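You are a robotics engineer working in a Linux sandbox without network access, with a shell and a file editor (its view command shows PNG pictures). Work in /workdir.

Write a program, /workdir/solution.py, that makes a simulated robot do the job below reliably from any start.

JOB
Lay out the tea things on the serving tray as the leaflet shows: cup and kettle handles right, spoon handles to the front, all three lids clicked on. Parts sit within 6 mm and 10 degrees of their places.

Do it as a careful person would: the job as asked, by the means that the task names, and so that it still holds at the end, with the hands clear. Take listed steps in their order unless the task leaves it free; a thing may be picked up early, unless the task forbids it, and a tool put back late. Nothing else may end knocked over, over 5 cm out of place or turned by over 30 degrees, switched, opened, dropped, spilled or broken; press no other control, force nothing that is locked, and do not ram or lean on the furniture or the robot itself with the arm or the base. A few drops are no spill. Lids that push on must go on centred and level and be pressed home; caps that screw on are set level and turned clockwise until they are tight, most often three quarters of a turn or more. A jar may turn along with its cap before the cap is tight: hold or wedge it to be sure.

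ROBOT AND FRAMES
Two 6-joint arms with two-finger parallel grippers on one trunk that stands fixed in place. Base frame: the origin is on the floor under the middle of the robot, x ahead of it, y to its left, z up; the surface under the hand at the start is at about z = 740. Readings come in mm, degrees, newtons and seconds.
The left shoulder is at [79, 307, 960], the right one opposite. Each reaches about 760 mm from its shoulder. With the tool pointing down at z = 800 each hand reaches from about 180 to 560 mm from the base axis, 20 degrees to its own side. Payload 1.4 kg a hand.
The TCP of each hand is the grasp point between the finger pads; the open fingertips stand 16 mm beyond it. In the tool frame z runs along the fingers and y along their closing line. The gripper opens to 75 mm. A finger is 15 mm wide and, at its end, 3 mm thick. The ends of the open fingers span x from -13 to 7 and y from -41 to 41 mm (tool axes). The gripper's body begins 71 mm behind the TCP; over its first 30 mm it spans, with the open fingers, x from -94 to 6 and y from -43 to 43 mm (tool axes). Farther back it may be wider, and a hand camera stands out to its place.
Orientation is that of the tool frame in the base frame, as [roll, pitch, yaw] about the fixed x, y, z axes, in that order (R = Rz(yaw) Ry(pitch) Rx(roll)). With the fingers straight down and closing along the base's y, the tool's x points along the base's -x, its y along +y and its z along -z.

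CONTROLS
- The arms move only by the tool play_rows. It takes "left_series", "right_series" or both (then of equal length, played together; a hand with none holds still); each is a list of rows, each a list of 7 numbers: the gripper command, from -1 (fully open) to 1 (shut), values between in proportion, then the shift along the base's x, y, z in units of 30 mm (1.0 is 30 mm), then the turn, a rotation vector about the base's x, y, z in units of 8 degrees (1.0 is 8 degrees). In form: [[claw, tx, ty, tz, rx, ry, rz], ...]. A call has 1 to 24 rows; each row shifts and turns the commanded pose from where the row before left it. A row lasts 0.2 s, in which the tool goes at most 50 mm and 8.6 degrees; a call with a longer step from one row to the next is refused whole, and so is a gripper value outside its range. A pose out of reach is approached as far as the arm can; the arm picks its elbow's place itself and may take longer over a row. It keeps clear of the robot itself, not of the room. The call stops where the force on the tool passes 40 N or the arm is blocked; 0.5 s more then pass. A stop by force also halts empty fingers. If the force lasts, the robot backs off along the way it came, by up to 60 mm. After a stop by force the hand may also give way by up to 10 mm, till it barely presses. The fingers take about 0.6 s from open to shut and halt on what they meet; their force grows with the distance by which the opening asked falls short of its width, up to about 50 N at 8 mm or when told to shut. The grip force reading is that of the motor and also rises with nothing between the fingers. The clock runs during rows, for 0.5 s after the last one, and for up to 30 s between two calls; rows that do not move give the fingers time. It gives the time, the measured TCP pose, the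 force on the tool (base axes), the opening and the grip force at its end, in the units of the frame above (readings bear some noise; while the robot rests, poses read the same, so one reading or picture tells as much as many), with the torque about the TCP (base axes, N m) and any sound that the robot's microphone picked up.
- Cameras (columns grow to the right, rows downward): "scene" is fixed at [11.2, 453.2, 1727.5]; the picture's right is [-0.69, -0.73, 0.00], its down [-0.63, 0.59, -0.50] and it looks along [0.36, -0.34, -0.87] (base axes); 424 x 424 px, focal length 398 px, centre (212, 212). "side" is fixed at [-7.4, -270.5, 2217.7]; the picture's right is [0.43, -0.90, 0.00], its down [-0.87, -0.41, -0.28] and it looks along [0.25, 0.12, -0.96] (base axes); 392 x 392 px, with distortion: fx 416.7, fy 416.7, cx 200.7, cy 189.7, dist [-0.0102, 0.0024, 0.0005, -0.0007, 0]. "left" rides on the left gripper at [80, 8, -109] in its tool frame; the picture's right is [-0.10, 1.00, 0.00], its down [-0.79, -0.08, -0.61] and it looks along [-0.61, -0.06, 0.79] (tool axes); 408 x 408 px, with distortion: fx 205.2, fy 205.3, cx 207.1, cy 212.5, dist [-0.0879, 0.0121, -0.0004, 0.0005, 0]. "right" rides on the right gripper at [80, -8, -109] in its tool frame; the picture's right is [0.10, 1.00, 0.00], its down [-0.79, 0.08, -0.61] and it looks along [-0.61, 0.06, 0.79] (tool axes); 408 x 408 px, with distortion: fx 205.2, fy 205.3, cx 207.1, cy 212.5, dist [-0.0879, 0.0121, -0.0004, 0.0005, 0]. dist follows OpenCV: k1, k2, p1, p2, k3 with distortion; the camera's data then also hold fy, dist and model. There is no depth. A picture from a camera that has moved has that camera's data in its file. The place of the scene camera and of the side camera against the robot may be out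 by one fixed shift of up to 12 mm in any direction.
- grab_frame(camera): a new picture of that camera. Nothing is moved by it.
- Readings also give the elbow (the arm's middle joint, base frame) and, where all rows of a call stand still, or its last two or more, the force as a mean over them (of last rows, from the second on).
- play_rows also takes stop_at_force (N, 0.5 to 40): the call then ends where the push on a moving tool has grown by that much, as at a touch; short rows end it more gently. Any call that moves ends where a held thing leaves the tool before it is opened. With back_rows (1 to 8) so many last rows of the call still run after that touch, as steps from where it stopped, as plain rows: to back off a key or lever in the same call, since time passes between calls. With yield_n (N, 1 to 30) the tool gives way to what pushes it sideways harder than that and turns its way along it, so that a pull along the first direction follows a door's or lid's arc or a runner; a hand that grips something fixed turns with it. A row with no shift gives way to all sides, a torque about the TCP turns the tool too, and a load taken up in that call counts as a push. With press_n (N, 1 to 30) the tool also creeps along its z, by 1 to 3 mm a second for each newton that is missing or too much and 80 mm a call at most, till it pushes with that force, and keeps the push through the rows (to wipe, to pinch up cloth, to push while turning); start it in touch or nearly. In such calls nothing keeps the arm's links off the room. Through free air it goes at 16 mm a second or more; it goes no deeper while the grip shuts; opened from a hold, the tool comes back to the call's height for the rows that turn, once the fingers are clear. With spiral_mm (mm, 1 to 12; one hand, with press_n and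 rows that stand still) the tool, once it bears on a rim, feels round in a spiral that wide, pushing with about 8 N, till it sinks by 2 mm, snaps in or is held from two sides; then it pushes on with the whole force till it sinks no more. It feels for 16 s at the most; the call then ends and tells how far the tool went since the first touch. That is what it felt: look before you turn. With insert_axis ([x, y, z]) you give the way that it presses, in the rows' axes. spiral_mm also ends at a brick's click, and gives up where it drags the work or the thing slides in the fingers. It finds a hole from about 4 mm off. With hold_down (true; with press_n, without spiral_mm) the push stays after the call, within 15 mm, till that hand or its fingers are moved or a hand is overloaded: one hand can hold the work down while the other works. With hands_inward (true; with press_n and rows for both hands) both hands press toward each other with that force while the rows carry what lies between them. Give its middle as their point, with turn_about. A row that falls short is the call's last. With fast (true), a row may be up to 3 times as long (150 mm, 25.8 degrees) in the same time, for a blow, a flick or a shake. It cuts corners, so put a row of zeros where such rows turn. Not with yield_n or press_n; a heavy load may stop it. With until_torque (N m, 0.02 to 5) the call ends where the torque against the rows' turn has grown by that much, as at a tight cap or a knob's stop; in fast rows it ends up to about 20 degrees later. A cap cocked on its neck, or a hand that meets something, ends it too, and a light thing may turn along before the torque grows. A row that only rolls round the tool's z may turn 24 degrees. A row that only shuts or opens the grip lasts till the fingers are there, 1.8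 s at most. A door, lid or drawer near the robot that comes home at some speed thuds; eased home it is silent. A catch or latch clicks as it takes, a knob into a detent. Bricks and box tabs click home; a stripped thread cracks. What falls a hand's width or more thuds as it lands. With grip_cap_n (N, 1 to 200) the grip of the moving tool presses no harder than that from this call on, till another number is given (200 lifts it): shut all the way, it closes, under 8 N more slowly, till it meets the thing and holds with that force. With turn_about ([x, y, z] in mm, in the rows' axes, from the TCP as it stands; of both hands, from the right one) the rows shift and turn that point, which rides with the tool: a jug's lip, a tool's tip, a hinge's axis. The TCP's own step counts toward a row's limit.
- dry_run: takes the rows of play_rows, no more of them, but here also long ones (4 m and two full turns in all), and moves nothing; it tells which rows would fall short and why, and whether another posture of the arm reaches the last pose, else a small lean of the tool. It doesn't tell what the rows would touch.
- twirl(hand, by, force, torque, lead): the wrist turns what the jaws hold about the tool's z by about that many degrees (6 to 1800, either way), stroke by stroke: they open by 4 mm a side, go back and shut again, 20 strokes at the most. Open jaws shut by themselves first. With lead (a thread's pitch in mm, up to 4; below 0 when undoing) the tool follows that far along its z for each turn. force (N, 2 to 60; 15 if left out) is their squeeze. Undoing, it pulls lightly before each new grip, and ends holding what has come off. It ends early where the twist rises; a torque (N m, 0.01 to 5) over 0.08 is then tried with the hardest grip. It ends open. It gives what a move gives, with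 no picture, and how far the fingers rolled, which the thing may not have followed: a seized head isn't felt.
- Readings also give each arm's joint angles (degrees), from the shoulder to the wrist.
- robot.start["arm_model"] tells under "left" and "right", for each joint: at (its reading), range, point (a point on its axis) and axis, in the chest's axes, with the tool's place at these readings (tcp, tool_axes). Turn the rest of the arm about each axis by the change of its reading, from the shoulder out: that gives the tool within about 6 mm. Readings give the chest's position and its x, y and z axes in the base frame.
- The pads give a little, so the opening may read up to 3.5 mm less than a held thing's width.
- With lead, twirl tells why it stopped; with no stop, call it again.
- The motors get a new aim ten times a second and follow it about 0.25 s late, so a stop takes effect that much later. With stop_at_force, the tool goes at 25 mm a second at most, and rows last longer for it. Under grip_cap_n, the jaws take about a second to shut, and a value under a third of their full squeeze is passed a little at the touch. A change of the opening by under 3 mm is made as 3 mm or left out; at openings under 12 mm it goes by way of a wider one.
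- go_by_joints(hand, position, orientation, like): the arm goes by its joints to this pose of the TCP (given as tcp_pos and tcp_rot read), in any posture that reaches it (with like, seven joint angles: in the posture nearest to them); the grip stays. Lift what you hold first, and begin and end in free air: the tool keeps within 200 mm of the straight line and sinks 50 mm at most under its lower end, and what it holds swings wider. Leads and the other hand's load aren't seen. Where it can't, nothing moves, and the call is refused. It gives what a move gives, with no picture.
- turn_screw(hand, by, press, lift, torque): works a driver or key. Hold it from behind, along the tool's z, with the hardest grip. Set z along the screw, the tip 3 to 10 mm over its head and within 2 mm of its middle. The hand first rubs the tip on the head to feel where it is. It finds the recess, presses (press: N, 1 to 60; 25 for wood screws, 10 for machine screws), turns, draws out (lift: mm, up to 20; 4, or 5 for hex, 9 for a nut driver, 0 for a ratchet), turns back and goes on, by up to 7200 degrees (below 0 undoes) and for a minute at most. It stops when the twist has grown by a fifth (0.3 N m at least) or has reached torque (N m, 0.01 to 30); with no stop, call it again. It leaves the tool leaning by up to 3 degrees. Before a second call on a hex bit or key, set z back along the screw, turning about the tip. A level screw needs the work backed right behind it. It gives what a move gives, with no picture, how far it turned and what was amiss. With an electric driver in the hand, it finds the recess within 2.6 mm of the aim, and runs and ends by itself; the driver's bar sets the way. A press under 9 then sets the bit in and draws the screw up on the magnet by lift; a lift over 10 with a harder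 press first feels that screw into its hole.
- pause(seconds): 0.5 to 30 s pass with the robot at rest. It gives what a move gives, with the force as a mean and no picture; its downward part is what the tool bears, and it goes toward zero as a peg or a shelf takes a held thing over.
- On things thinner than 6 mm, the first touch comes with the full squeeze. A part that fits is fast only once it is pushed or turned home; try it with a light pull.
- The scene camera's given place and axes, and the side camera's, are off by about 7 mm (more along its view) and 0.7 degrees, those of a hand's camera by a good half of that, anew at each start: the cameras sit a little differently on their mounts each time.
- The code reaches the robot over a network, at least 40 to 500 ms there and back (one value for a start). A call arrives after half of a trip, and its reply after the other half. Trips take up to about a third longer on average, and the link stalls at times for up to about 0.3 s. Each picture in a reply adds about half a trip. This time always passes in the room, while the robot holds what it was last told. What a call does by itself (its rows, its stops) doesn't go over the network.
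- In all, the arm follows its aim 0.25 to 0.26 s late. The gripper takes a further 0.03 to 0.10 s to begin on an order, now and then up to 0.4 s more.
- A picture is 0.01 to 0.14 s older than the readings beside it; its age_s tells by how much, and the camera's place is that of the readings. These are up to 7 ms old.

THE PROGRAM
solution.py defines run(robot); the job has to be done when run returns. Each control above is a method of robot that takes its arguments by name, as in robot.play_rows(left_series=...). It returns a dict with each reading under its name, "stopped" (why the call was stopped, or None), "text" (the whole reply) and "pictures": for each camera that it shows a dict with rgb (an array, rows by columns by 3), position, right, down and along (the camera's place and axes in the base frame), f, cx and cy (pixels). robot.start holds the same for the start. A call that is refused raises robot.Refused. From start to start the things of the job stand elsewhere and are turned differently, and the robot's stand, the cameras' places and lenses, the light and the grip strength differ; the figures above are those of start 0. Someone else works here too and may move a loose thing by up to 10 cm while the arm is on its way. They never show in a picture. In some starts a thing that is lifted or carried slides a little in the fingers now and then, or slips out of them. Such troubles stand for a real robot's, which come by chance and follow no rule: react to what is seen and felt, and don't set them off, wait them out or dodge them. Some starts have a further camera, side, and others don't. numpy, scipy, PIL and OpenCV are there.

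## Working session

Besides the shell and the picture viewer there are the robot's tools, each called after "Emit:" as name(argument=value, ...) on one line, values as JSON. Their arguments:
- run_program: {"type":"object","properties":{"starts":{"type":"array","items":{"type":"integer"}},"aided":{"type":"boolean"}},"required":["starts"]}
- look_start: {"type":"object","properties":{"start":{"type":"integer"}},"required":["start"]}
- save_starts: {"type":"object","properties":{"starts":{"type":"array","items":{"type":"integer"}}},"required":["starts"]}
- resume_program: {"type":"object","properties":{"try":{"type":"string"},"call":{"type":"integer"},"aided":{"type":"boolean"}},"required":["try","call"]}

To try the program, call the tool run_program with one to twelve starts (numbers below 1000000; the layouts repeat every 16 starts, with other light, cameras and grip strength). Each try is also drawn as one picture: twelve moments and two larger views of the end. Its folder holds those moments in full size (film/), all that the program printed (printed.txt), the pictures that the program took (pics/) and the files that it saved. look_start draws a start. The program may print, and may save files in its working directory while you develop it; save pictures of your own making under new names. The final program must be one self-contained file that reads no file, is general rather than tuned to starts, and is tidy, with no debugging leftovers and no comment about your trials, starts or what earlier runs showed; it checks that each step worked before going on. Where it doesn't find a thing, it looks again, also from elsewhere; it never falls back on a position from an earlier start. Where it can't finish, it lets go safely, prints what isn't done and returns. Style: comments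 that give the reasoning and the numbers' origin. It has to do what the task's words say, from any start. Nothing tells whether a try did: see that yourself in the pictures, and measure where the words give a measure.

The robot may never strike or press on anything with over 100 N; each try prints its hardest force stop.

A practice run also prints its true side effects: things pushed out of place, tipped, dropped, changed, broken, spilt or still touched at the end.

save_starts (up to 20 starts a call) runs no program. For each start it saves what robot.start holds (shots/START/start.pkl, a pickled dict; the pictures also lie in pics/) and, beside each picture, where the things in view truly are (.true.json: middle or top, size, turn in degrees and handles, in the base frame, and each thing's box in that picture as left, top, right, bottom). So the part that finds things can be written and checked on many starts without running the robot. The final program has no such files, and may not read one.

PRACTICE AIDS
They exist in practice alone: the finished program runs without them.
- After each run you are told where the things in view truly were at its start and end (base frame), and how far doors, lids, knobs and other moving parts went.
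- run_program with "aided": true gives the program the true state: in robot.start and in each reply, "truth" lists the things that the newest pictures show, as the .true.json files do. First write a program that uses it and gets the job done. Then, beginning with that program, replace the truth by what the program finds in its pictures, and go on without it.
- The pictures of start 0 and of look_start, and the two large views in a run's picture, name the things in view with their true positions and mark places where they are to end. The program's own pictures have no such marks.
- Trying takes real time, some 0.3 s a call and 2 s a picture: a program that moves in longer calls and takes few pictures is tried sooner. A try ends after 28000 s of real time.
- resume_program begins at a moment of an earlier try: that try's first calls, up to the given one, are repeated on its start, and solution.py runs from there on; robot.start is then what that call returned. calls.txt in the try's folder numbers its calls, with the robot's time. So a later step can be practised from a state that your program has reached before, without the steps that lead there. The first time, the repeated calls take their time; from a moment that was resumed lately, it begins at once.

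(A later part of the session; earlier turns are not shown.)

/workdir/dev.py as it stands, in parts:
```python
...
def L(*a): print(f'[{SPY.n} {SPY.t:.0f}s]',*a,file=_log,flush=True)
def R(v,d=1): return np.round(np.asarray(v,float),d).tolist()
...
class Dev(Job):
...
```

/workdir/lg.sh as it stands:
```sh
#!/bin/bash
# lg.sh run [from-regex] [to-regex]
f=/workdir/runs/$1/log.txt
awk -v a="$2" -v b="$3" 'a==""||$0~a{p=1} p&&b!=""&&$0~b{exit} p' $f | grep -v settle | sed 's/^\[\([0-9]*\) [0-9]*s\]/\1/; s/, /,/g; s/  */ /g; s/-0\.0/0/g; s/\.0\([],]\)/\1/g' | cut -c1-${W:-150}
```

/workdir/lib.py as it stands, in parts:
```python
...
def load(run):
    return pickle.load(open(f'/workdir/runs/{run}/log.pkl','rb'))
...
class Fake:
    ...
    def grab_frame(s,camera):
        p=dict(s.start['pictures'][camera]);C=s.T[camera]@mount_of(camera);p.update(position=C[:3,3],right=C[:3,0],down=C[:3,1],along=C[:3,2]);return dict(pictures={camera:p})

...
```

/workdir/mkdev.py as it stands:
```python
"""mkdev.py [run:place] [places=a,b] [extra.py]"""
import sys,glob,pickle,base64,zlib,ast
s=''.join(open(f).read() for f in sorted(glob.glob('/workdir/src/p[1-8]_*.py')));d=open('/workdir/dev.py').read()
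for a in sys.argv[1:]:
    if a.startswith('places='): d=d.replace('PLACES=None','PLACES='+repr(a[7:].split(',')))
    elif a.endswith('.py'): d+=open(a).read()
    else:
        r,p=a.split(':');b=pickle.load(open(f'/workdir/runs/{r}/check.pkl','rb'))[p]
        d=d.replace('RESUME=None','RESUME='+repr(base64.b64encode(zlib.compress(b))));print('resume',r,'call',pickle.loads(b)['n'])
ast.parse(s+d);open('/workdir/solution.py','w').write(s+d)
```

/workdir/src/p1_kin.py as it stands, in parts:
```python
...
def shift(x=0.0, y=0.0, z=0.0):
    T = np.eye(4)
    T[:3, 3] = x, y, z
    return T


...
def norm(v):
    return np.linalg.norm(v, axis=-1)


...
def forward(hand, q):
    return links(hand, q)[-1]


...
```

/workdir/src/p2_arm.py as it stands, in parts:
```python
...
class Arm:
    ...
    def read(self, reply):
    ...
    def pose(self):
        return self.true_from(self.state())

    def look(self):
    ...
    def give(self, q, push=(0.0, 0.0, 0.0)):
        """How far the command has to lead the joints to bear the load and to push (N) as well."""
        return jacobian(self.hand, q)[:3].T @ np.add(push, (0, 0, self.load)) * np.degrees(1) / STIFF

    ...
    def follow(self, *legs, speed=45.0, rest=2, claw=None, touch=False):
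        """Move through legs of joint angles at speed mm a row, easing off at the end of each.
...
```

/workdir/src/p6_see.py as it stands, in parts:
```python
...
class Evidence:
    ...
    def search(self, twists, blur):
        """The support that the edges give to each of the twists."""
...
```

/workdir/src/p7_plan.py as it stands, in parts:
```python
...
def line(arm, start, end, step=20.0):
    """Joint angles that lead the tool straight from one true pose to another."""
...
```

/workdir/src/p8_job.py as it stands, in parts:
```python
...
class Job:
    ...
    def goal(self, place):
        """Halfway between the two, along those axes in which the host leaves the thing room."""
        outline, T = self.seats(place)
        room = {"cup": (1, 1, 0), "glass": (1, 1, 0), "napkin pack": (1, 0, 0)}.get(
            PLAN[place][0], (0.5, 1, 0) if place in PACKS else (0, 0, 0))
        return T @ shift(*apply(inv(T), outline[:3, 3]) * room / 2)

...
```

Emit:
resume_program(try="035_start13", call=625, aided=true)

```text
start 13: the program ran to its end; ended at 1284 s after 106 calls; force stops 1, the hardest at 40 N; side effects: none; picture: runs/036_start13/film.png
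truly, at the start (base frame, mm): serving tray middle [336.0, 51.0, 749.0], turned -89.0 degrees; small guest kettle middle [473.0, 480.0, 810.0], turned -87.0 degrees; small fluted glass middle [300.0, 526.0, 790.0], turned -87.0 degrees; banded napkin pack middle [321.0, 417.0, 777.0], turned 3.0 degrees; rimmed cork coaster middle [340.0, -496.0, 746.0], turned 150.0 degrees; round napkin stand middle [674.0, -518.0, 768.0], turned -165.0 degrees; blue-rimmed saucer middle [216.0, -258.0, 748.0], turned -84.0 degrees; blue-banded cup middle [367.0, -246.0, 771.0], turned -149.0 degrees; black-handled spoon middle [529.0, -34.0, 745.0], turned 1.0 degrees; blue-rimmed saucer middle [205.0, -470.0, 748.0], turned -89.0 degrees; blue-banded cup middle [355.0, -354.0, 771.0], turned 176.0 degrees; black-handled spoon middle [592.0, -23.0, 745.0], turned -1.0 degrees; pink tea tub middle [642.0, -337.0, 760.0], turned -111.0 degrees; tea bag pack middle [557.0, -246.0, 757.0], turned 83.0 degrees; pink sugar tub middle [480.0, -320.0, 760.0], turned -78.0 degrees; sugar sachet pack middle [547.0, -165.0, 757.0], turned 82.0 degrees
truly, at the end (base frame, mm): serving tray middle [338.0, 54.0, 749.0], turned -89.0 degrees; small guest kettle middle [419.0, -100.0, 812.0], turned -85.0 degrees; small fluted glass middle [300.0, 526.0, 790.0], turned -87.0 degrees; banded napkin pack middle [425.0, 213.0, 787.0], turned -90.0 degrees; rimmed cork coaster middle [241.0, -112.0, 752.0], turned -168.0 degrees; round napkin stand middle [424.0, 212.0, 774.0], turned -89.0 degrees; blue-rimmed saucer middle [260.0, 199.0, 754.0], turned -110.0 degrees; blue-banded cup middle [367.0, -246.0, 771.0], turned -149.0 degrees; black-handled spoon middle [529.0, -34.0, 745.0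], turned 1.0 degrees; blue-rimmed saucer middle [263.0, 34.0, 754.0], turned -65.0 degrees; blue-banded cup middle [355.0, -354.0, 771.0], turned 176.0 degrees; black-handled spoon middle [592.0, -23.0, 745.0], turned -1.0 degrees; pink tea tub middle [426.0, 121.0, 766.0], turned -89.0 degrees; tea bag pack middle [425.0, 122.0, 767.0], turned 91.0 degrees; pink sugar tub middle [425.0, 43.0, 766.0], turned -89.0 degrees; sugar sachet pack middle [423.0, 44.0, 767.0], turned 91.0 degrees
crash
undone [('sweet', None), ('left spoon', None), ('right spoon', None), ('glass', None), ('left cup', None), ('right cup', None)]
cpu 7
```

```bash
cd /workdir && W=150 ./lg.sh 036_start13 'put FINAL' | head -40
```

```text
693 put FINAL [313,-114,746] tilt 24 at [312,-111,771] level 1
696 in_hand v12 d=[0,0.1,-0.1,0,0,0] s=0.36/0.45 gap 16.4 lean 0
697 blocked: the arm fell short
697 RECOVER the arm fell short gap 16.4
698 put stage [338,155,746] tilt 24 at [335,154,771] level 1
699 blocked: the arm fell short
699 RECOVER the arm fell short gap 16.4
701 put stage [338,167,746] tilt 24 at [338,170,771] level 1
704 blocked: the arm fell short
704 RECOVER the arm fell short gap 16.4
706 blocked: the arm fell short
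706 RECOVER the arm fell short gap 16.4
708 blocked: the arm fell short
708 RECOVER the arm fell short gap 16.4
710 blocked: the arm fell short
710 RECOVER the arm fell short gap 16.4
712 blocked: the arm fell short
712 RECOVER the arm fell short gap 16.4
714 blocked: the arm fell short
714 RECOVER the arm fell short gap 16.4
716 blocked: the arm fell short
716 RECOVER the arm fell short gap 16.4
718 blocked: the arm fell short
718 FAILED sweet the sweet won't sit
718 = sweet 
718 Traceback (most recent call last):
 File "solution.py",line 2564,in run
 for place in PLACES: job.lay(place)
 ~~~~~~~^^^^^^^
 File "solution.py",line 2521,in lay
 try: return Job.lay(s,place)
 ~~~~~~~^^^^^^^^^
 File "solution.py",line 2329,in lay
 raise Lost(f"the {PLAN[place][0]} won't sit")
<run_path>.Lost: the sweet won't sit

718 RECOVER the arm fell short gap 16.4
720 blocked: the arm fell short
720 RECOVER the arm fell short gap 16.4
722 blocked: the arm fell short
```

```bash
cd /workdir && cat > ex10.py <<'E'
_play=Arm.play;WATCH=[False]
def play(arm,*a,**k):
    _play(arm,*a,**k)
    if WATCH[0]:
        v=arm.look();r=arm.robot.grab_frame(camera='scene')
        kk=[t for t in r['truth']+VIEWS[-1]['truth'] if 'kettle' in t['name']]
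        L('      watch',v.i,R(arm.pose[:3,3]),arm.gap,R(arm.force,0),[t['centre'] for t in kk][:1],R(arm.q,0))
Arm.play=play
_lower=Dev.lower
def lower(s,move,*a):
    if move.arm.hand=='left' and move.place and norm(move.target[:2,3]-s.goal('sweet')[:2,3])<30: WATCH[0]=True
    return _lower(s,move,*a)
Dev.lower=lower
_bo=Dev.back_off
def bo(s,move,*a):
    if WATCH[0]:
        arm=move.arm
        for k in range(4): arm.follow(line(arm,arm.pose,shift(z=8)@arm.pose,7),speed=14,rest=1)
    return _bo(s,move,*a)
Dev.back_off=bo
_insp=Dev.inspect
def insp(s,*a,**k):
    WATCH[0]=False
    return _insp(s,*a,**k)
Dev.inspect=insp
E
python3 mkdev.py "035_start13:sweet" "places=sweet" ex10.py
```

```text
resume 035_start13 call 625
```

Emit:
resume_program(try="035_start13", call=625, aided=true)

```text
start 13: the program ran to its end; ended at 1194 s after 59 calls; force stops 0; side effects: none; picture: runs/037_start13/film.png
truly, at the start (base frame, mm): serving tray middle [336.0, 51.0, 749.0], turned -89.0 degrees; small guest kettle middle [473.0, 480.0, 810.0], turned -87.0 degrees; small fluted glass middle [300.0, 526.0, 790.0], turned -87.0 degrees; banded napkin pack middle [321.0, 417.0, 777.0], turned 3.0 degrees; rimmed cork coaster middle [340.0, -496.0, 746.0], turned 150.0 degrees; round napkin stand middle [674.0, -518.0, 768.0], turned -165.0 degrees; blue-rimmed saucer middle [216.0, -258.0, 748.0], turned -84.0 degrees; blue-banded cup middle [367.0, -246.0, 771.0], turned -149.0 degrees; black-handled spoon middle [529.0, -34.0, 745.0], turned 1.0 degrees; blue-rimmed saucer middle [205.0, -470.0, 748.0], turned -89.0 degrees; blue-banded cup middle [355.0, -354.0, 771.0], turned 176.0 degrees; black-handled spoon middle [592.0, -23.0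, 745.0], turned -1.0 degrees; pink tea tub middle [642.0, -337.0, 760.0], turned -111.0 degrees; tea bag pack middle [557.0, -246.0, 757.0], turned 83.0 degrees; pink sugar tub middle [480.0, -320.0, 760.0], turned -78.0 degrees; sugar sachet pack middle [547.0, -165.0, 757.0], turned 82.0 degrees
truly, at the end (base frame, mm): serving tray middle [336.0, 52.0, 749.0], turned -89.0 degrees; small guest kettle middle [411.0, -99.0, 812.0], turned -89.0 degrees; small fluted glass middle [300.0, 526.0, 790.0], turned -87.0 degrees; banded napkin pack middle [423.0, 210.0, 787.0], turned -90.0 degrees; rimmed cork coaster middle [239.0, -113.0, 752.0], turned -165.0 degrees; round napkin stand middle [423.0, 209.0, 774.0], turned -89.0 degrees; blue-rimmed saucer middle [258.0, 197.0, 754.0], turned -110.0 degrees; blue-banded cup middle [367.0, -246.0, 771.0], turned -149.0 degrees; black-handled spoon middle [529.0, -34.0, 745.0], turned 1.0 degrees; blue-rimmed saucer middle [261.0, 32.0, 754.0], turned -65.0 degrees; blue-banded cup middle [355.0, -354.0, 771.0], turned 176.0 degrees; black-handled spoon middle [592.0, -23.0, 745.0], turned -1.0 degrees; pink tea tub middle [424.0, 118.0, 766.0], turned -89.0 degrees; pink sugar tub middle [423.0, 40.0, 766.0], turned -89.0 degrees; wrapped toffee middle [314.0, -112.0, 753.0], turned -88.0 degrees; guest kettle lid middle [411.0, -78.0, 888.0], turned -134.0 degrees
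undone [('left spoon', None), ('right spoon', None), ('glass', None), ('left cup', None), ('right cup', None)]
cpu 3
```

```bash
cd /workdir && W=150 ./lg.sh 037_start13 'put FINAL' | head -30
```

```text
644 put FINAL [313,-114,746] tilt 17 at [312,-106,765] level 1
646 in_hand v2 d=[0,0.1,-0.1,-0.1,0,0] s=0.49/0.52 gap 16.8 lean 1
646 fit v[2] tray d=[-1.3,1.4,-0.2,0,0,0] s=0.51 n=353
649 watch 3 [310,-108.4,785.3] 16.8 [0,-1,2] [[411,-99,812]] [-58,51,-16,-50,10,34]
652 watch 4 [308.5,-104.9,772.3] 16.8 [-1,1,2] [[411,-99,812]] [-58,53,-16,-50,10,34]
655 watch 5 [311.1,-105.3,774.6] 16.8 [-1,0,-2] [[411,-99,812]] [-58,53,-16,-50,9,34]
658 watch 6 [310.7,-106,765.8] 16.8 [-1,1,5] [[411,-99,812]] [-58,54,-16,-52,10,34]
658 reached,left [0,1.3,-2,-0.6,-0.1,-0.3] F [-1,1,5]
661 watch 7 [310.7,-106,765.8] 16.8 [0,0,6] [[411,-99,812]] [-58,54,-16,-52,10,34]
661 high 0.8
664 watch 8 [311.3,-109.5,767.4] 25.8 [-1,1,6] [[411,-99,812]] [-58,54,-16,-52,10,33]
664 grip 26 gap 25.8 F 0 moved [0.6,-3.5,1.6]
667 watch 9 [313.7,-114.2,778.1] 25.8 [-1,0,-2] [[411,-99,812]] [-58,53,-18,-50,10,33]
670 watch 10 [317.7,-120.6,792.3] 25.8 [0,0,-2] [[411,-99,812]] [-58,53,-21,-48,10,33]
673 watch 11 [321.8,-126.6,806.8] 25.8 [0,0,-2] [[411,-99,812]] [-58,53,-24,-45,10,33]
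676 watch 12 [322.3,-127.4,814.8] 25.8 [1,-1,-3] [[411,-99,812]] [-58,53,-26,-43,10,33]
679 watch 13 [323.6,-127.1,861.2] 25.8 [0,0,-3] [[411,-99,812]] [-57,51,-34,-33,10,34]
682 fit v[14] tray d=[-0.6,0.8,0.7,0,0.1,0] s=0.52 n=438
682 fit v[15] tray d=[-0.7,1.4,0.2,0,0,0] s=0.50 n=544
682 fit v[14,15] sweet d=[-1.9,-1.4,1.5,-0.3,0.8,0.5] s=0.60 n=132
682 stands [0.4,0.2,1.3,0.3,-0.8,0.6]
682 = sweet 
```

```bash
cd /workdir && grep -l "held thing left" runs/0[23]*/log.txt | while read f; do echo "== $f"; grep -B4 -A0 "!! .*held thing left" $f | grep -v settle | sed 's/^\[\([0-9]*\) [0-9]*s\]/\1/; s/  */ /g' | cut -c1-110 | tail -n 9;  grep -A1 "!! .*held thing left" $f | grep -o "stopped in row [0-9]*"; done 2>&1 | head -80
```

```text
== runs/032_start3/log.txt
713 grip 0 gap 57.7 F 17 moved [-0.0, 0.2, -0.2]
715 in_hand v152 d=[-0.4, 0.8, -0.3, -0.3, -0.0, -0.6] s=0.80/0.81 gap 57.7 lean 0
715 put [204.0, -117.0, 749.0] tilt -2 at [206, -120, 835]
717 !! None the held thing left the tool; the commanded pose is now the 
stopped in row 9
== runs/033_start4/log.txt
144 grip 0 gap 51.7 F 16 moved [-0.0, 0.1, 0.4]
146 in_hand v50 d=[0.5, 0.1, 1.2, 0.1, -0.4, -0.4] s=0.50/0.50 gap 51.7 lean 0
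146 put FINAL [418.0, 43.0, 746.0] tilt 15 at [413, 43, 782] level 1
147 !! None the held thing left the tool; the commanded pose is now the 
stopped in row 8
== runs/034_start1/log.txt
423 grip 0 gap 58.1 F 34 moved [0.0, -0.5, -0.0]
425 in_hand v104 d=[1.0, -0.1, 0.7, 0.2, 0.3, 1.0] s=0.66/0.66 gap 58.1 lean 1
425 put FINAL [403.0, 96.0, 780.0] tilt 28 at [372, 99, 799] level 0
426 !! None the held thing left the tool; the commanded pose is now the 
stopped in row 10
== runs/034_start5/log.txt
759 grip 0 gap 58.6 F 18 moved [0.2, -1.0, -1.3]
761 in_hand v174 d=[0.2, -0.1, 0.1, 0.2, -0.1, -0.0] s=0.44/0.43 gap 58.6 lean 1
761 put FINAL [214.0, -138.0, 749.0] tilt 28 at [219, -133, 836] level 1
762 !! None the held thing left the tool; the commanded pose is now the 
stopped in row 6
== runs/034_start9/log.txt
164 reached, left [1.2, -0.5, -0.1, -0.2, -0.1, -0.4] F [-0.0, 1.0, 2.0]
165 grip 0 gap 4.8 F 50 moved [-1.2, -2.3, 0.4]
166 !! None the held thing left the tool; the commanded pose is now the 
stopped in row 6
== runs/035_start13/log.txt
164 grip 0 gap 4.8 F 55 moved [-1.3, -2.8, 0.2]
166 in_hand v55 d=[0.3, -0.6, -0.2, 1.6, -0.9, 2.3] s=0.64/0.65 gap 4.8 lean 1
166 put FINAL [409.0, -81.0, 746.0] tilt 30 at [379, -104, 878] level 1
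167 !! None the held thing left the tool; the commanded pose is now the 
--
587 grip 0 gap 65.9 F 12 moved [0.0, -0.1, -0.2]
589 in_hand v128 d=[-0.0, -1.1, 0.3, -0.2, 0.2, -0.1] s=0.46/0.46 gap 65.9 lean 0
589 put FINAL [240.0, -115.0, 746.0] tilt -1 at [238, -120, 768] level 1
590 !! None the held thing left the tool; the commanded pose is now the 
stopped in row 5
stopped in row 6
== runs/035_start4/log.txt
665 reached, left [-0.6, 0.4, 5.5, -0.6, -0.3, 0.2] F [0.0, -2.0, 2.0]
670 grip 0 gap 29.9 F 10 moved [0.5, -0.6, 1.3]
671 !! None the held thing left the tool; the commanded pose is now the 
stopped in row 3
```

```bash
cd /workdir && cat > t66.py <<'E'
from lib import *
import re
for r in ['032_start3','033_start4','034_start1','034_start5','034_start9','035_start13']:
    d=load(r);T=open(f'runs/{r}/log.txt').read()
    for m in re.finditer(r'\[(\d+) \d+s\]\s+!! None the held',T):
        n=int(m[1]);f=[f for f in d['fr'] if f['n']==n][0]
        tk=re.findall(r'take (.*? at \[.*?\])',T[:m.start()])[-1];nx=re.search(r'take (.*? at \[.*?\])',T[m.start():])[1]
        print(r,tk,'| from',np.round(forward(f['h'],f['q0'])[:3,3]),'stop',np.round(forward(f['h'],f['q'])[:3,3]),'to',np.round(forward(f['h'],f['to'])[:3,3]),'|',nx)
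E
python3 t66.py
```

```text
Traceback (most recent call last):
  File "/workdir/t66.py", line 7, in <module>
    tk=re.findall(r'take (.*? at \[.*?\])',T[:m.start()])[-1];nx=re.search(r'take (.*? at \[.*?\])',T[m.start():])[1]
                                                                 ~~~~~~~~~~~~~~~~~~~~~~~~~~~~~~~~~~~~~~~~~~~~~~~~~^^^
TypeError: 'NoneType' object is not subscriptable
```

```bash
cd /workdir && sed -i "s/T\[m.start():\])\[1\]/T[m.start():]+' take ? at [?]')[1]/" t66.py && python3 t66.py
```

```text
032_start3 glass at [278.0, 531.0, 744.0] | from [284. 525. 876.] stop [ 216. -114.  798.] to [ 233. -113.  784.] | ? at [?]
033_start4 sugar tub at [531.0, -302.0, 740.0] | from [ 530. -302.  822.] stop [ 502. -104.  825.] to [415.  45. 813.] | sugar tub at [523.0, -175.0, 740.0]
034_start1 tea lid at [562.0, -414.0, 740.0] | from [ 541. -399.  807.] stop [ 534. -136.  851.] to [372. 108. 831.] | tea lid at [533.0, -203.0, 740.0]
034_start5 glass at [357.0, 542.0, 744.0] | from [356. 526. 868.] stop [363. 470. 948.] to [ 225. -126.  872.] | glass at [357.0, 541.0, 744.0]
034_start9 kettle at [443.0, 569.0, 744.0] | from [419. 542. 883.] stop [421. 544. 943.] to [419. 542. 929.] | kettle at [431.0, 563.0, 744.0]
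035_start13 kettle at [469.0, 502.0, 744.0] | from [443. 472. 919.] stop [464. 439. 968.] to [ 386. -105.  909.] | kettle at [458.0, 504.0, 744.0]
035_start13 coaster at [340.0, -499.0, 740.0] | from [ 342. -488.  806.] stop [ 364. -393.  850.] to [ 240. -121.  797.] | coaster at [335.0, -515.0, 740.0]
```

```bash
cd /workdir && W=120 ./lg.sh 035_start12 'LEFT SPOON' 'REVIEW' | grep -v "fit v\|find \|high\|LOOK\|RECOVER" | head -70
```

```text
805 LEFT SPOON cpu 68
805 take spoon at [582,-48,740] right tilt 38 at [578,-67,760] open 30 skew False
816 reached,left [1.2,1.2,2.9,0.3,-0.5,0] F [0,0,2]
818 grip 0 gap 12.0 F 22 moved [0.7,-0.7,0.3]
820 in_hand v163 d=[0.1,-0.4,-0.3,-0.8,-0.1,0.1] s=0.77/0.83 gap 12.0 lean 1
820 put stage [230,-193,740] tilt 38 at [232,-213,759] level 1
825 in_hand v164 d=[0,0,0,-0.2,0,0] s=0.75/0.82 gap 12.0 lean 1
835 reached,left [2.2,0.2,-1.5,-0.2,-0.7,0.2] F [-2,0,8]
839 grip 30 gap 30.0 F 0 moved [4.9,1,-1.2]
842 take spoon at [228,-192,740] left tilt 22 at [228,-198,761] open 30 skew False
844 blocked: own way
852 take spoon at [226,-193,740] right tilt -0 at [227,-201,759] open 30 skew False
853 blocked: own way
860 take spoon at [226,-192,740] left tilt 38 at [227,-196,759] open 30 skew False
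878 reached,left [0.1,1.1,0.9,0,-0.3,0] F [0,0,3]
886 grip 0 gap 12.0 F 22 moved [0.8,-0.9,0.7]
889 in_hand v173 d=[-0.2,-1.5,0.9,1.2,0.5,1.2] s=0.70/0.75 gap 12.0 lean 1
889 put stage [542,311,740] tilt 39 at [541,316,758] level 1
892 in_hand v174 d=[0,0.1,0.1,-0.1,0,-0.2] s=0.54/0.55 gap 12.0 lean 1
901 reached,left [0.3,-0.1,-3.9,0,-0.1,0] F [8,-2,-2]
903 grip 30 gap 30.0 F 0 moved [-0.7,0.5,-0.4]
905 take spoon at [542,313,740] left tilt 0 at [541,328,759] open 30 skew False
911 reached,left [4.6,1,5,-0.1,-1,-1.7] F [-1,0,5]
915 blocked: the fingers have come down on something
922 take spoon at [542,312,740] left tilt -20 at [541,324,763] open 30 skew False
933 reached,left [-17.3,4.1,-0.7,0.8,2.9,-0.4] F [-2,0,2]
938 grip 0 gap 12.3 F 21 moved [0.3,-0.5,0.1]
940 in_hand v181 d=[-0.2,-1.7,0.1,0,0.1,2.5] s=0.70/0.84 gap 12.3 lean 0
940 put FINAL [286,187,749] tilt -22 at [274,186,770] level 1
942 in_hand v182 d=[0.2,-0.1,0,0,-0.1,0] s=0.37/0.48 gap 12.3 lean 0
946 reached,left [1.1,0.5,1.5,0,-0.1,0] F [0,0,2]
947 grip 21 gap 21.3 F 0 moved [-0.2,-0.2,0]
951 stands [2.4,1.8,1.8,-0.7,0.2,3.2]
951 = left spoon TRUE [0.4,0.7] yaw -1.0 z [6,17] tilt 0
951 RIGHT SPOON cpu 86
951 take spoon at [586,103,740] left tilt 38 at [583,99,759] open 50 skew True
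961 reached,left [2.2,-1.4,4.4,-0.1,-0.9,-0.2] F [-3,1,3]
966 grip 0 gap 12.0 F 22 moved [0.4,-0.8,0.1]
968 in_hand v186 d=[-0.5,0.3,-0.1,0.2,0.6,5.4] s=0.71/0.72 gap 12.0 lean 1
968 put stage [230,-193,740] tilt 38 at [231,-198,756] level 1
973 in_hand v187 d=[0,0,-0.1,0,0,0.1] s=0.69/0.70 gap 12.0 lean 1
978 reached,left [-1.1,0.2,-1,0,0.1,0] F [-2,5,4]
980 grip 50 gap 50.0 F 0 moved [-0.8,-0.3,0.6]
982 take spoon at [230,-194,740] right tilt 0 at [231,-209,759] open 30 skew False
984 blocked: own way
991 take spoon at [230,-193,740] right tilt 0 at [232,-208,759] open 30 skew False
992 blocked: own way
999 take spoon at [232,-192,740] right tilt 28 at [233,-210,760] open 30 skew False
1014 reached,left [-1.3,-0.5,0.3,0,0.4,-0.2] F [0,0,2]
1018 grip 0 gap 12.1 F 21 moved [-0.3,0.1,0]
1021 in_hand v196 d=[0.1,-0.3,0.1,-0.5,0,-0.8] s=0.66/0.73 gap 12.1 lean 1
1021 put stage [338,-169,740] tilt 28 at [323,-179,759] level 1
1023 in_hand v197 d=[0,0,0,0,0,0] s=0.71/0.76 gap 12.0 lean 0
1028 reached,left [-1.1,0.2,-1.9,0,0,0.1] F [0,-2,7]
1030 grip 30 gap 30.0 F 0 moved [0.7,-0.9,0.7]
1032 take spoon at [340,-170,740] right tilt 0 at [328,-179,759] open 30 skew False
1041 reached,left [1,1.1,0.6,0.4,-0.2,0.2] F [0,0,2]
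1043 grip 0 gap 12.3 F 22 moved [0.2,0.1,-0.1]
1045 in_hand v200 d=[0.4,0.1,0.2,0.1,-0.2,0] s=0.67/0.66 gap 12.3 lean 0
1045 put FINAL [301,22,749] tilt -0 at [286,21,767] level 1
1047 in_hand v201 d=[0,0,0,0,0,0] s=0.46/0.48 gap 12.3 lean 1
1056 reached,left [-0.4,2.4,1.8,0.4,-0.1,0.4] F [-4,-5,1]
1057 grip 21 gap 21.3 F 0 moved [0.9,2.6,0.6]
1061 stands [2.8,0.3,1.3,0.4,0.4,-0.7]
1061 = right spoon TRUE [3.1,0.2] yaw -1.0 z [6,17] tilt 0
```

```bash
cd /workdir && cat > t67.py <<'E'
from lib import *
import glob
R=[]
for r in sorted(glob.glob('runs/03[45]_*')):
    d=pickle.load(open(r+'/log.pkl','rb'))
    for f in d['fr']:
        if f['touch']: continue
        A=Arm.__new__(Arm);A.hand=f['h'];A.load=f['load']
        t=f['aim']-f['q']-A.give(f['q']);R.append((r[5:],f['n'],f['h'],f['speed'],f['q'],t))
T=np.array([x[5] for x in R]);print(len(T),np.round(np.percentile(abs(T),[50,90,99,99.8],axis=0),1))
for x in R:
    if abs(x[5][1:3]).max()>3.3: print(*x[:4],np.round(x[4]).astype(int),np.round(x[5],1))
E
python3 t67.py
```

```text
5601 [[0.2 1.1 0.7 0.7 0.5 0.5]
 [0.5 1.9 1.5 1.5 1.  1. ]
 [1.  2.8 3.  2.7 1.6 2.3]
 [1.4 3.5 4.  3.4 2.3 2.6]]
034_start5 819 right 20 [ 70  57 -34 -33  -2 -18] [ 0.1 -3.4  3.2 -2.8 -1.1  0.4]
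034_start5 831 right 14 [ 70  58 -39 -27  -2 -18] [-0.  -3.4  1.4 -1.2 -0.3 -0.1]
034_start7 918 right 75 [ 29  62 -48 -43   5 -82] [ 0.4 -3.3  3.4 -1.2  0.8 -0.7]
034_start7 1062 right 75 [ 19  57 -48 -24   1 -91] [ 0.2 -3.5  4.2 -2.7  0.7  0.4]
034_start7 1070 right 75 [ 40  48 -45 -17   6 -71] [-0.  -3.7  4.4 -2.7  0.9 -0.7]
034_start7 1072 right 75 [  18   51  -41  -10    0 -102] [ 0.1 -3.2  3.5 -2.3 -0.4 -0.5]
034_start7 1092 right 75 [ -3  54 -48 -51  -1 -91] [ 0.1 -3.3  4.9 -4.   0.6  0.3]
034_start7 1102 right 75 [  21   58  -51  -21   -4 -108] [-0.2 -0.9  3.8 -2.  -0.6 -0.9]
034_start7 1104 right 75 [ 13  54 -30 -70  -4 -94] [-0.5 -3.   3.7 -2.9 -0.6  0.2]
034_start7 1108 right 75 [ 24  51 -51 -30   2 -87] [-0.1 -3.7  5.5 -2.1  0.9  0.2]
034_start7 1140 right 75 [ 24  50 -49 -31   2 -86] [ 0.  -3.3  3.4 -0.7  1.  -0. ]
034_start7 1144 right 75 [  21   58  -50  -22   -4 -108] [ 0.1 -1.   3.5 -1.3 -0.4 -0.6]
034_start7 1146 right 75 [ 14  44 -19 -70  -3 -94] [-0.5 -2.9  3.3 -2.6  0.7  0.4]
034_start7 1292 right 75 [ 24  52 -50 -30   2 -87] [-0.1 -1.1  3.6 -1.6 -0.4 -0.9]
034_start7 1296 right 75 [  21   58  -50  -22   -4 -108] [ 0.2 -1.   3.7 -1.8 -0.4 -0.7]
034_start7 1304 right 75 [ 39  51 -28 -52  10 -74] [-0.3 -0.3  3.4 -2.2  0.9  0.2]
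034_start7 1316 right 75 [  21   58  -51  -22   -4 -108] [ 0.2 -1.4  4.7 -2.  -0.2 -0.6]
034_start9 414 right 20 [ 56  63 -44 -45  30  49] [ 0.2 -0.1  3.9 -3.8  0.6  0.6]
035_start10 403 left 7 [-51  47 -36 -41   4   3] [ 0.2 -2.9  3.4 -2.4  0.2  0.3]
035_start12 236 left 14 [  0  55 -50 -11 -30 -47] [ 0.3 -3.7  7.6 -6.  -0.  -0.3]
035_start12 254 left 14 [  3  42 -29 -30  21  38] [ 0.7 -0.9 -3.5  0.9  2.  -0.7]
035_start12 265 left 75 [-48  38 -25 -27  -9  64] [ 0.4  3.1 -4.7  4.   0.9 -1.4]
035_start12 300 right 75 [  4  74 -48 -88  -5  -3] [ 0.3  0.1  3.7 -2.8 -0.5  0.4]
035_start12 362 left 14 [ -7  26   9 -38  -2  80] [ 0.4  0.7 -4.   3.4  1.1 -1.2]
035_start12 374 left 7 [ -6  31   8 -38  -2  80] [ 1.1  3.  -3.9  2.8  1.  -2.6]
035_start12 387 left 14 [ -8  27   6 -35  -3  80] [ 0.4  0.5 -3.4  2.9  0.7 -1.5]
035_start12 391 left 20 [ -7  26   5 -34  -2  80] [ 1.1  3.2 -4.   2.3  1.2 -2.5]
035_start12 406 left 14 [ -7  26   8 -36  -2  81] [ 0.3  0.3 -3.6  3.1  1.  -1.3]
035_start12 434 left 75 [-60  64 -41 -23   1 116] [ 0.3  5.2 -7.8  5.7  0.2 -1.8]
035_start12 436 left 20 [-60  64 -37 -27   1 116] [ 0.3  5.3 -7.3  5.8 -0.7 -3.4]
035_start12 437 left 7 [-60  66 -38 -28   0 115] [-0.1  5.7 -7.9  7.2 -0.6 -3.5]
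035_start12 458 left 7 [-61  68 -42 -24   0 112] [-0.1  4.4 -0.3 -0.2 -0.6  0.4]
035_start13 212 right 75 [ 15  63 -46 -21 -14 -66] [-0.5 -0.6  3.6 -1.7 -1.  -1.6]
035_start13 263 right 40 [ 52  65 -55 -26  19  48] [ 0.1 -1.2  3.9 -2.   1.1  0.1]
035_start13 265 right 20 [ 52  63 -50 -30  19  48] [ 0.  -3.9  3.9 -2.6  1.1 -0.1]
035_start13 275 right 14 [ 52  67 -62 -21  18  47] [ 0.  -1.6  5.2 -2.5  0.1 -0.5]
035_start13 320 right 20 [ 41  61 -41 -30   8  39] [-0.4 -3.5  3.1 -2.   0.4 -1.1]
035_start13 321 right 7 [ 41  61 -40 -30   8  39] [-0.1 -3.7  3.4 -2.7  0.9 -0.6]
035_start13 334 right 14 [ 41  61 -46 -24   8  39] [ 0.1 -3.9  2.2 -1.2 -0.  -0.6]
035_start13 627 left 75 [-23  59 -35 -45   8  24] [ 0.3 -0.2  3.4 -2.6  0.5  0.7]
035_start13 630 left 7 [-22  60 -30 -51   7  23] [ 0.2 -2.5  3.7 -2.6 -0.3  0.9]
035_start13 640 left 14 [-22  58 -34 -45   7  23] [ 0.1 -3.6  1.8 -1.3 -0.4  0.1]
035_start14 609 left 7 [ -22   78  -58  -29   20 -110] [ 0.1  2.9 -3.7  2.1  0.4  0.2]
035_start15 679 left 75 [-16  64 -42 -31  25  70] [ 0.1  2.7 -3.7  1.8  0.7  0.8]
```

```bash
cd /workdir && cat > t68.py <<'E'
from lib import *
d=load(sys.argv[1])
for f in d['fr']:
    if f['h']==sys.argv[2] and int(sys.argv[3])<=f['n']<=int(sys.argv[4]):
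        A=Arm.__new__(Arm);A.hand=f['h'];A.load=f['load']
        print(f['n'],f['speed'],f['load'],np.round(f['q']).astype(int),np.round(f['aim']-f['q']-A.give(f['q']),1),np.round(f['way']).astype(int)[1:4])
E
python3 t68.py 035_start12 left 195 262;  W=110 ./lg.sh 035_start12 'KETTLE cpu' 'SUGAR PACK' | grep -v "fit v" | head -20
```

```text
213 75 0.0 [ 31  39 -23 -42 -14 -10] [ 0.2 -0.8 -0.9  0.3 -0.4 -0.3] [-1  1 -1]
215 20 0.0 [ 30  40 -20 -45 -14 -10] [-0.4  1.3  0.2 -0.5 -0.8 -0.6] [ 1  1 -1]
216 7 0.0 [ 30  40 -19 -46 -14 -10] [-0.2  1.5  0.3 -0.5 -0.3  0.9] [ 1  1 -1]
219 7 0.0 [ 30  40 -16 -50 -14 -10] [-0.1  1.8 -0.3 -0.  -0.1  0.3] [ 1  1 -1]
224 14 3.0 [ 30  39 -23 -40 -17 -10] [ 0.  -1.9 -1.9 -0.2  0.3 -0.3] [-1 -1  1]
226 40 3.0 [  0  49 -37 -22 -30 -48] [ 0.  -2.  -0.3 -1.3 -0.3 -0.9] [-1  1 -1]
228 20 3.0 [  0  49 -34 -25 -29 -47] [ 0.4 -0.7 -0.2 -1.4  1.2  0. ] [-1  1 -1]
229 7 3.0 [  0  50 -34 -26 -30 -48] [-0.1  0.8  0.3 -1.5 -0.1 -1.1] [ 1  1 -1]
233 7 3.0 [  0  50 -32 -28 -29 -48] [ 0.1 -1.   0.4 -1.5  0.5 -1.5] [-1  1 -1]
236 14 0.0 [  0  55 -50 -11 -30 -47] [ 0.3 -3.7  7.6 -6.  -0.  -0.3] [ 1 -1  1]
238 75 0.0 [  4  43 -31 -29  21  40] [ 1.3 -0.2 -1.8  1.2  2.9 -0.6] [-1  1 -1]
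240 20 0.0 [  4  43 -26 -33  21  40] [ 1.4  2.8 -2.   1.1  3.1 -2. ] [ 1  1 -1]
241 7 0.0 [  5  44 -25 -34  22  40] [ 1.3  2.7 -2.6  1.5  2.9 -2.1] [ 1 -1  1]
248 7 0.0 [  5  45 -22 -37  23  41] [ 1.1  2.7 -1.5  1.   2.9 -0.9] [ 1  1 -1]
254 14 3.0 [  3  42 -29 -30  21  38] [ 0.7 -0.9 -3.5  0.9  2.  -0.7] [-1 -1  1]
256 40 3.0 [-39  36 -15 -45   8  -3] [ 0.9  0.5  2.1 -4.3  1.3 -2. ] [ 1  1 -1]
258 20 3.0 [-38  36 -12 -49   8  -3] [ 1.3 -2.5  2.9 -5.   2.3 -2.4] [-1  1 -1]
259 7 3.0 [-38  35 -10 -52   8  -4] [ 1.2 -2.7  2.6 -4.4  2.  -2.4] [-1  1 -1]
260 7 3.0 [-38  36  -8 -54   8  -4] [ 1.   0.7  2.8 -4.7  2.  -2.3] [ 1  1 -1]
211 KETTLE cpu 37
211 take kettle at [512,557,744] left tilt 29 at [481,580,878] open 28 skew False
219 reached,left [0.4,-0.4,-2.1,-0.3,0.4,0] F [0,-1,3]
223 grip 0 gap 4.6 F 52 moved [-2.9,3.6,0.4]
225 in_hand v63 d=[-0.2,-0.2,-0.4,-1.3,-1.3,-0.9] s=0.70/0.71 gap 4.6 lean 1
225 put stage [578,327,740] tilt 30 at [545,346,875] level 1
227 in_hand v64 d=[0,0,-0.2,-0.1,-0.1,0.1] s=0.62/0.62 gap 4.6 lean 1
233 reached,left [-0.7,-0.4,-2,0,0.2,0.2] F [6,-1,-2]
234 high -0.5
235 grip 28 gap 27.5 F 0 moved [-0.3,-0.2,-0.3]
237 take kettle at [578,325,739] left tilt 29 at [549,300,873] open 28 skew False
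248 reached,left [2.3,-2.2,0.8,-0.6,0.6,1.2] F [0,0,3]
253 grip 0 gap 4.0 F 58 moved [-4.2,-4,0.7]
255 in_hand v67 d=[-0.2,-1.3,-0.1,2.5,-1.8,-0.1] s=0.64/0.64 gap 3.9 lean 4
255 put FINAL [452,5,746] tilt 29 at [425,-21,880] level 1
257 in_hand v68 d=[-0.1,-0.1,0,0.1,-0.2,0] s=0.62/0.62 gap 3.9 lean 2
260 reached,left [-0.1,0.5,-1.6,-0.2,-0.1,0.2] F [0,0,1]
261 high -0.7
262 grip 20 gap 19.9 F 0 moved [-0.3,-0.4,0.4]
266 stands [-0.8,-1.2,-0.2,-0.2,0.3,-0.3]
```

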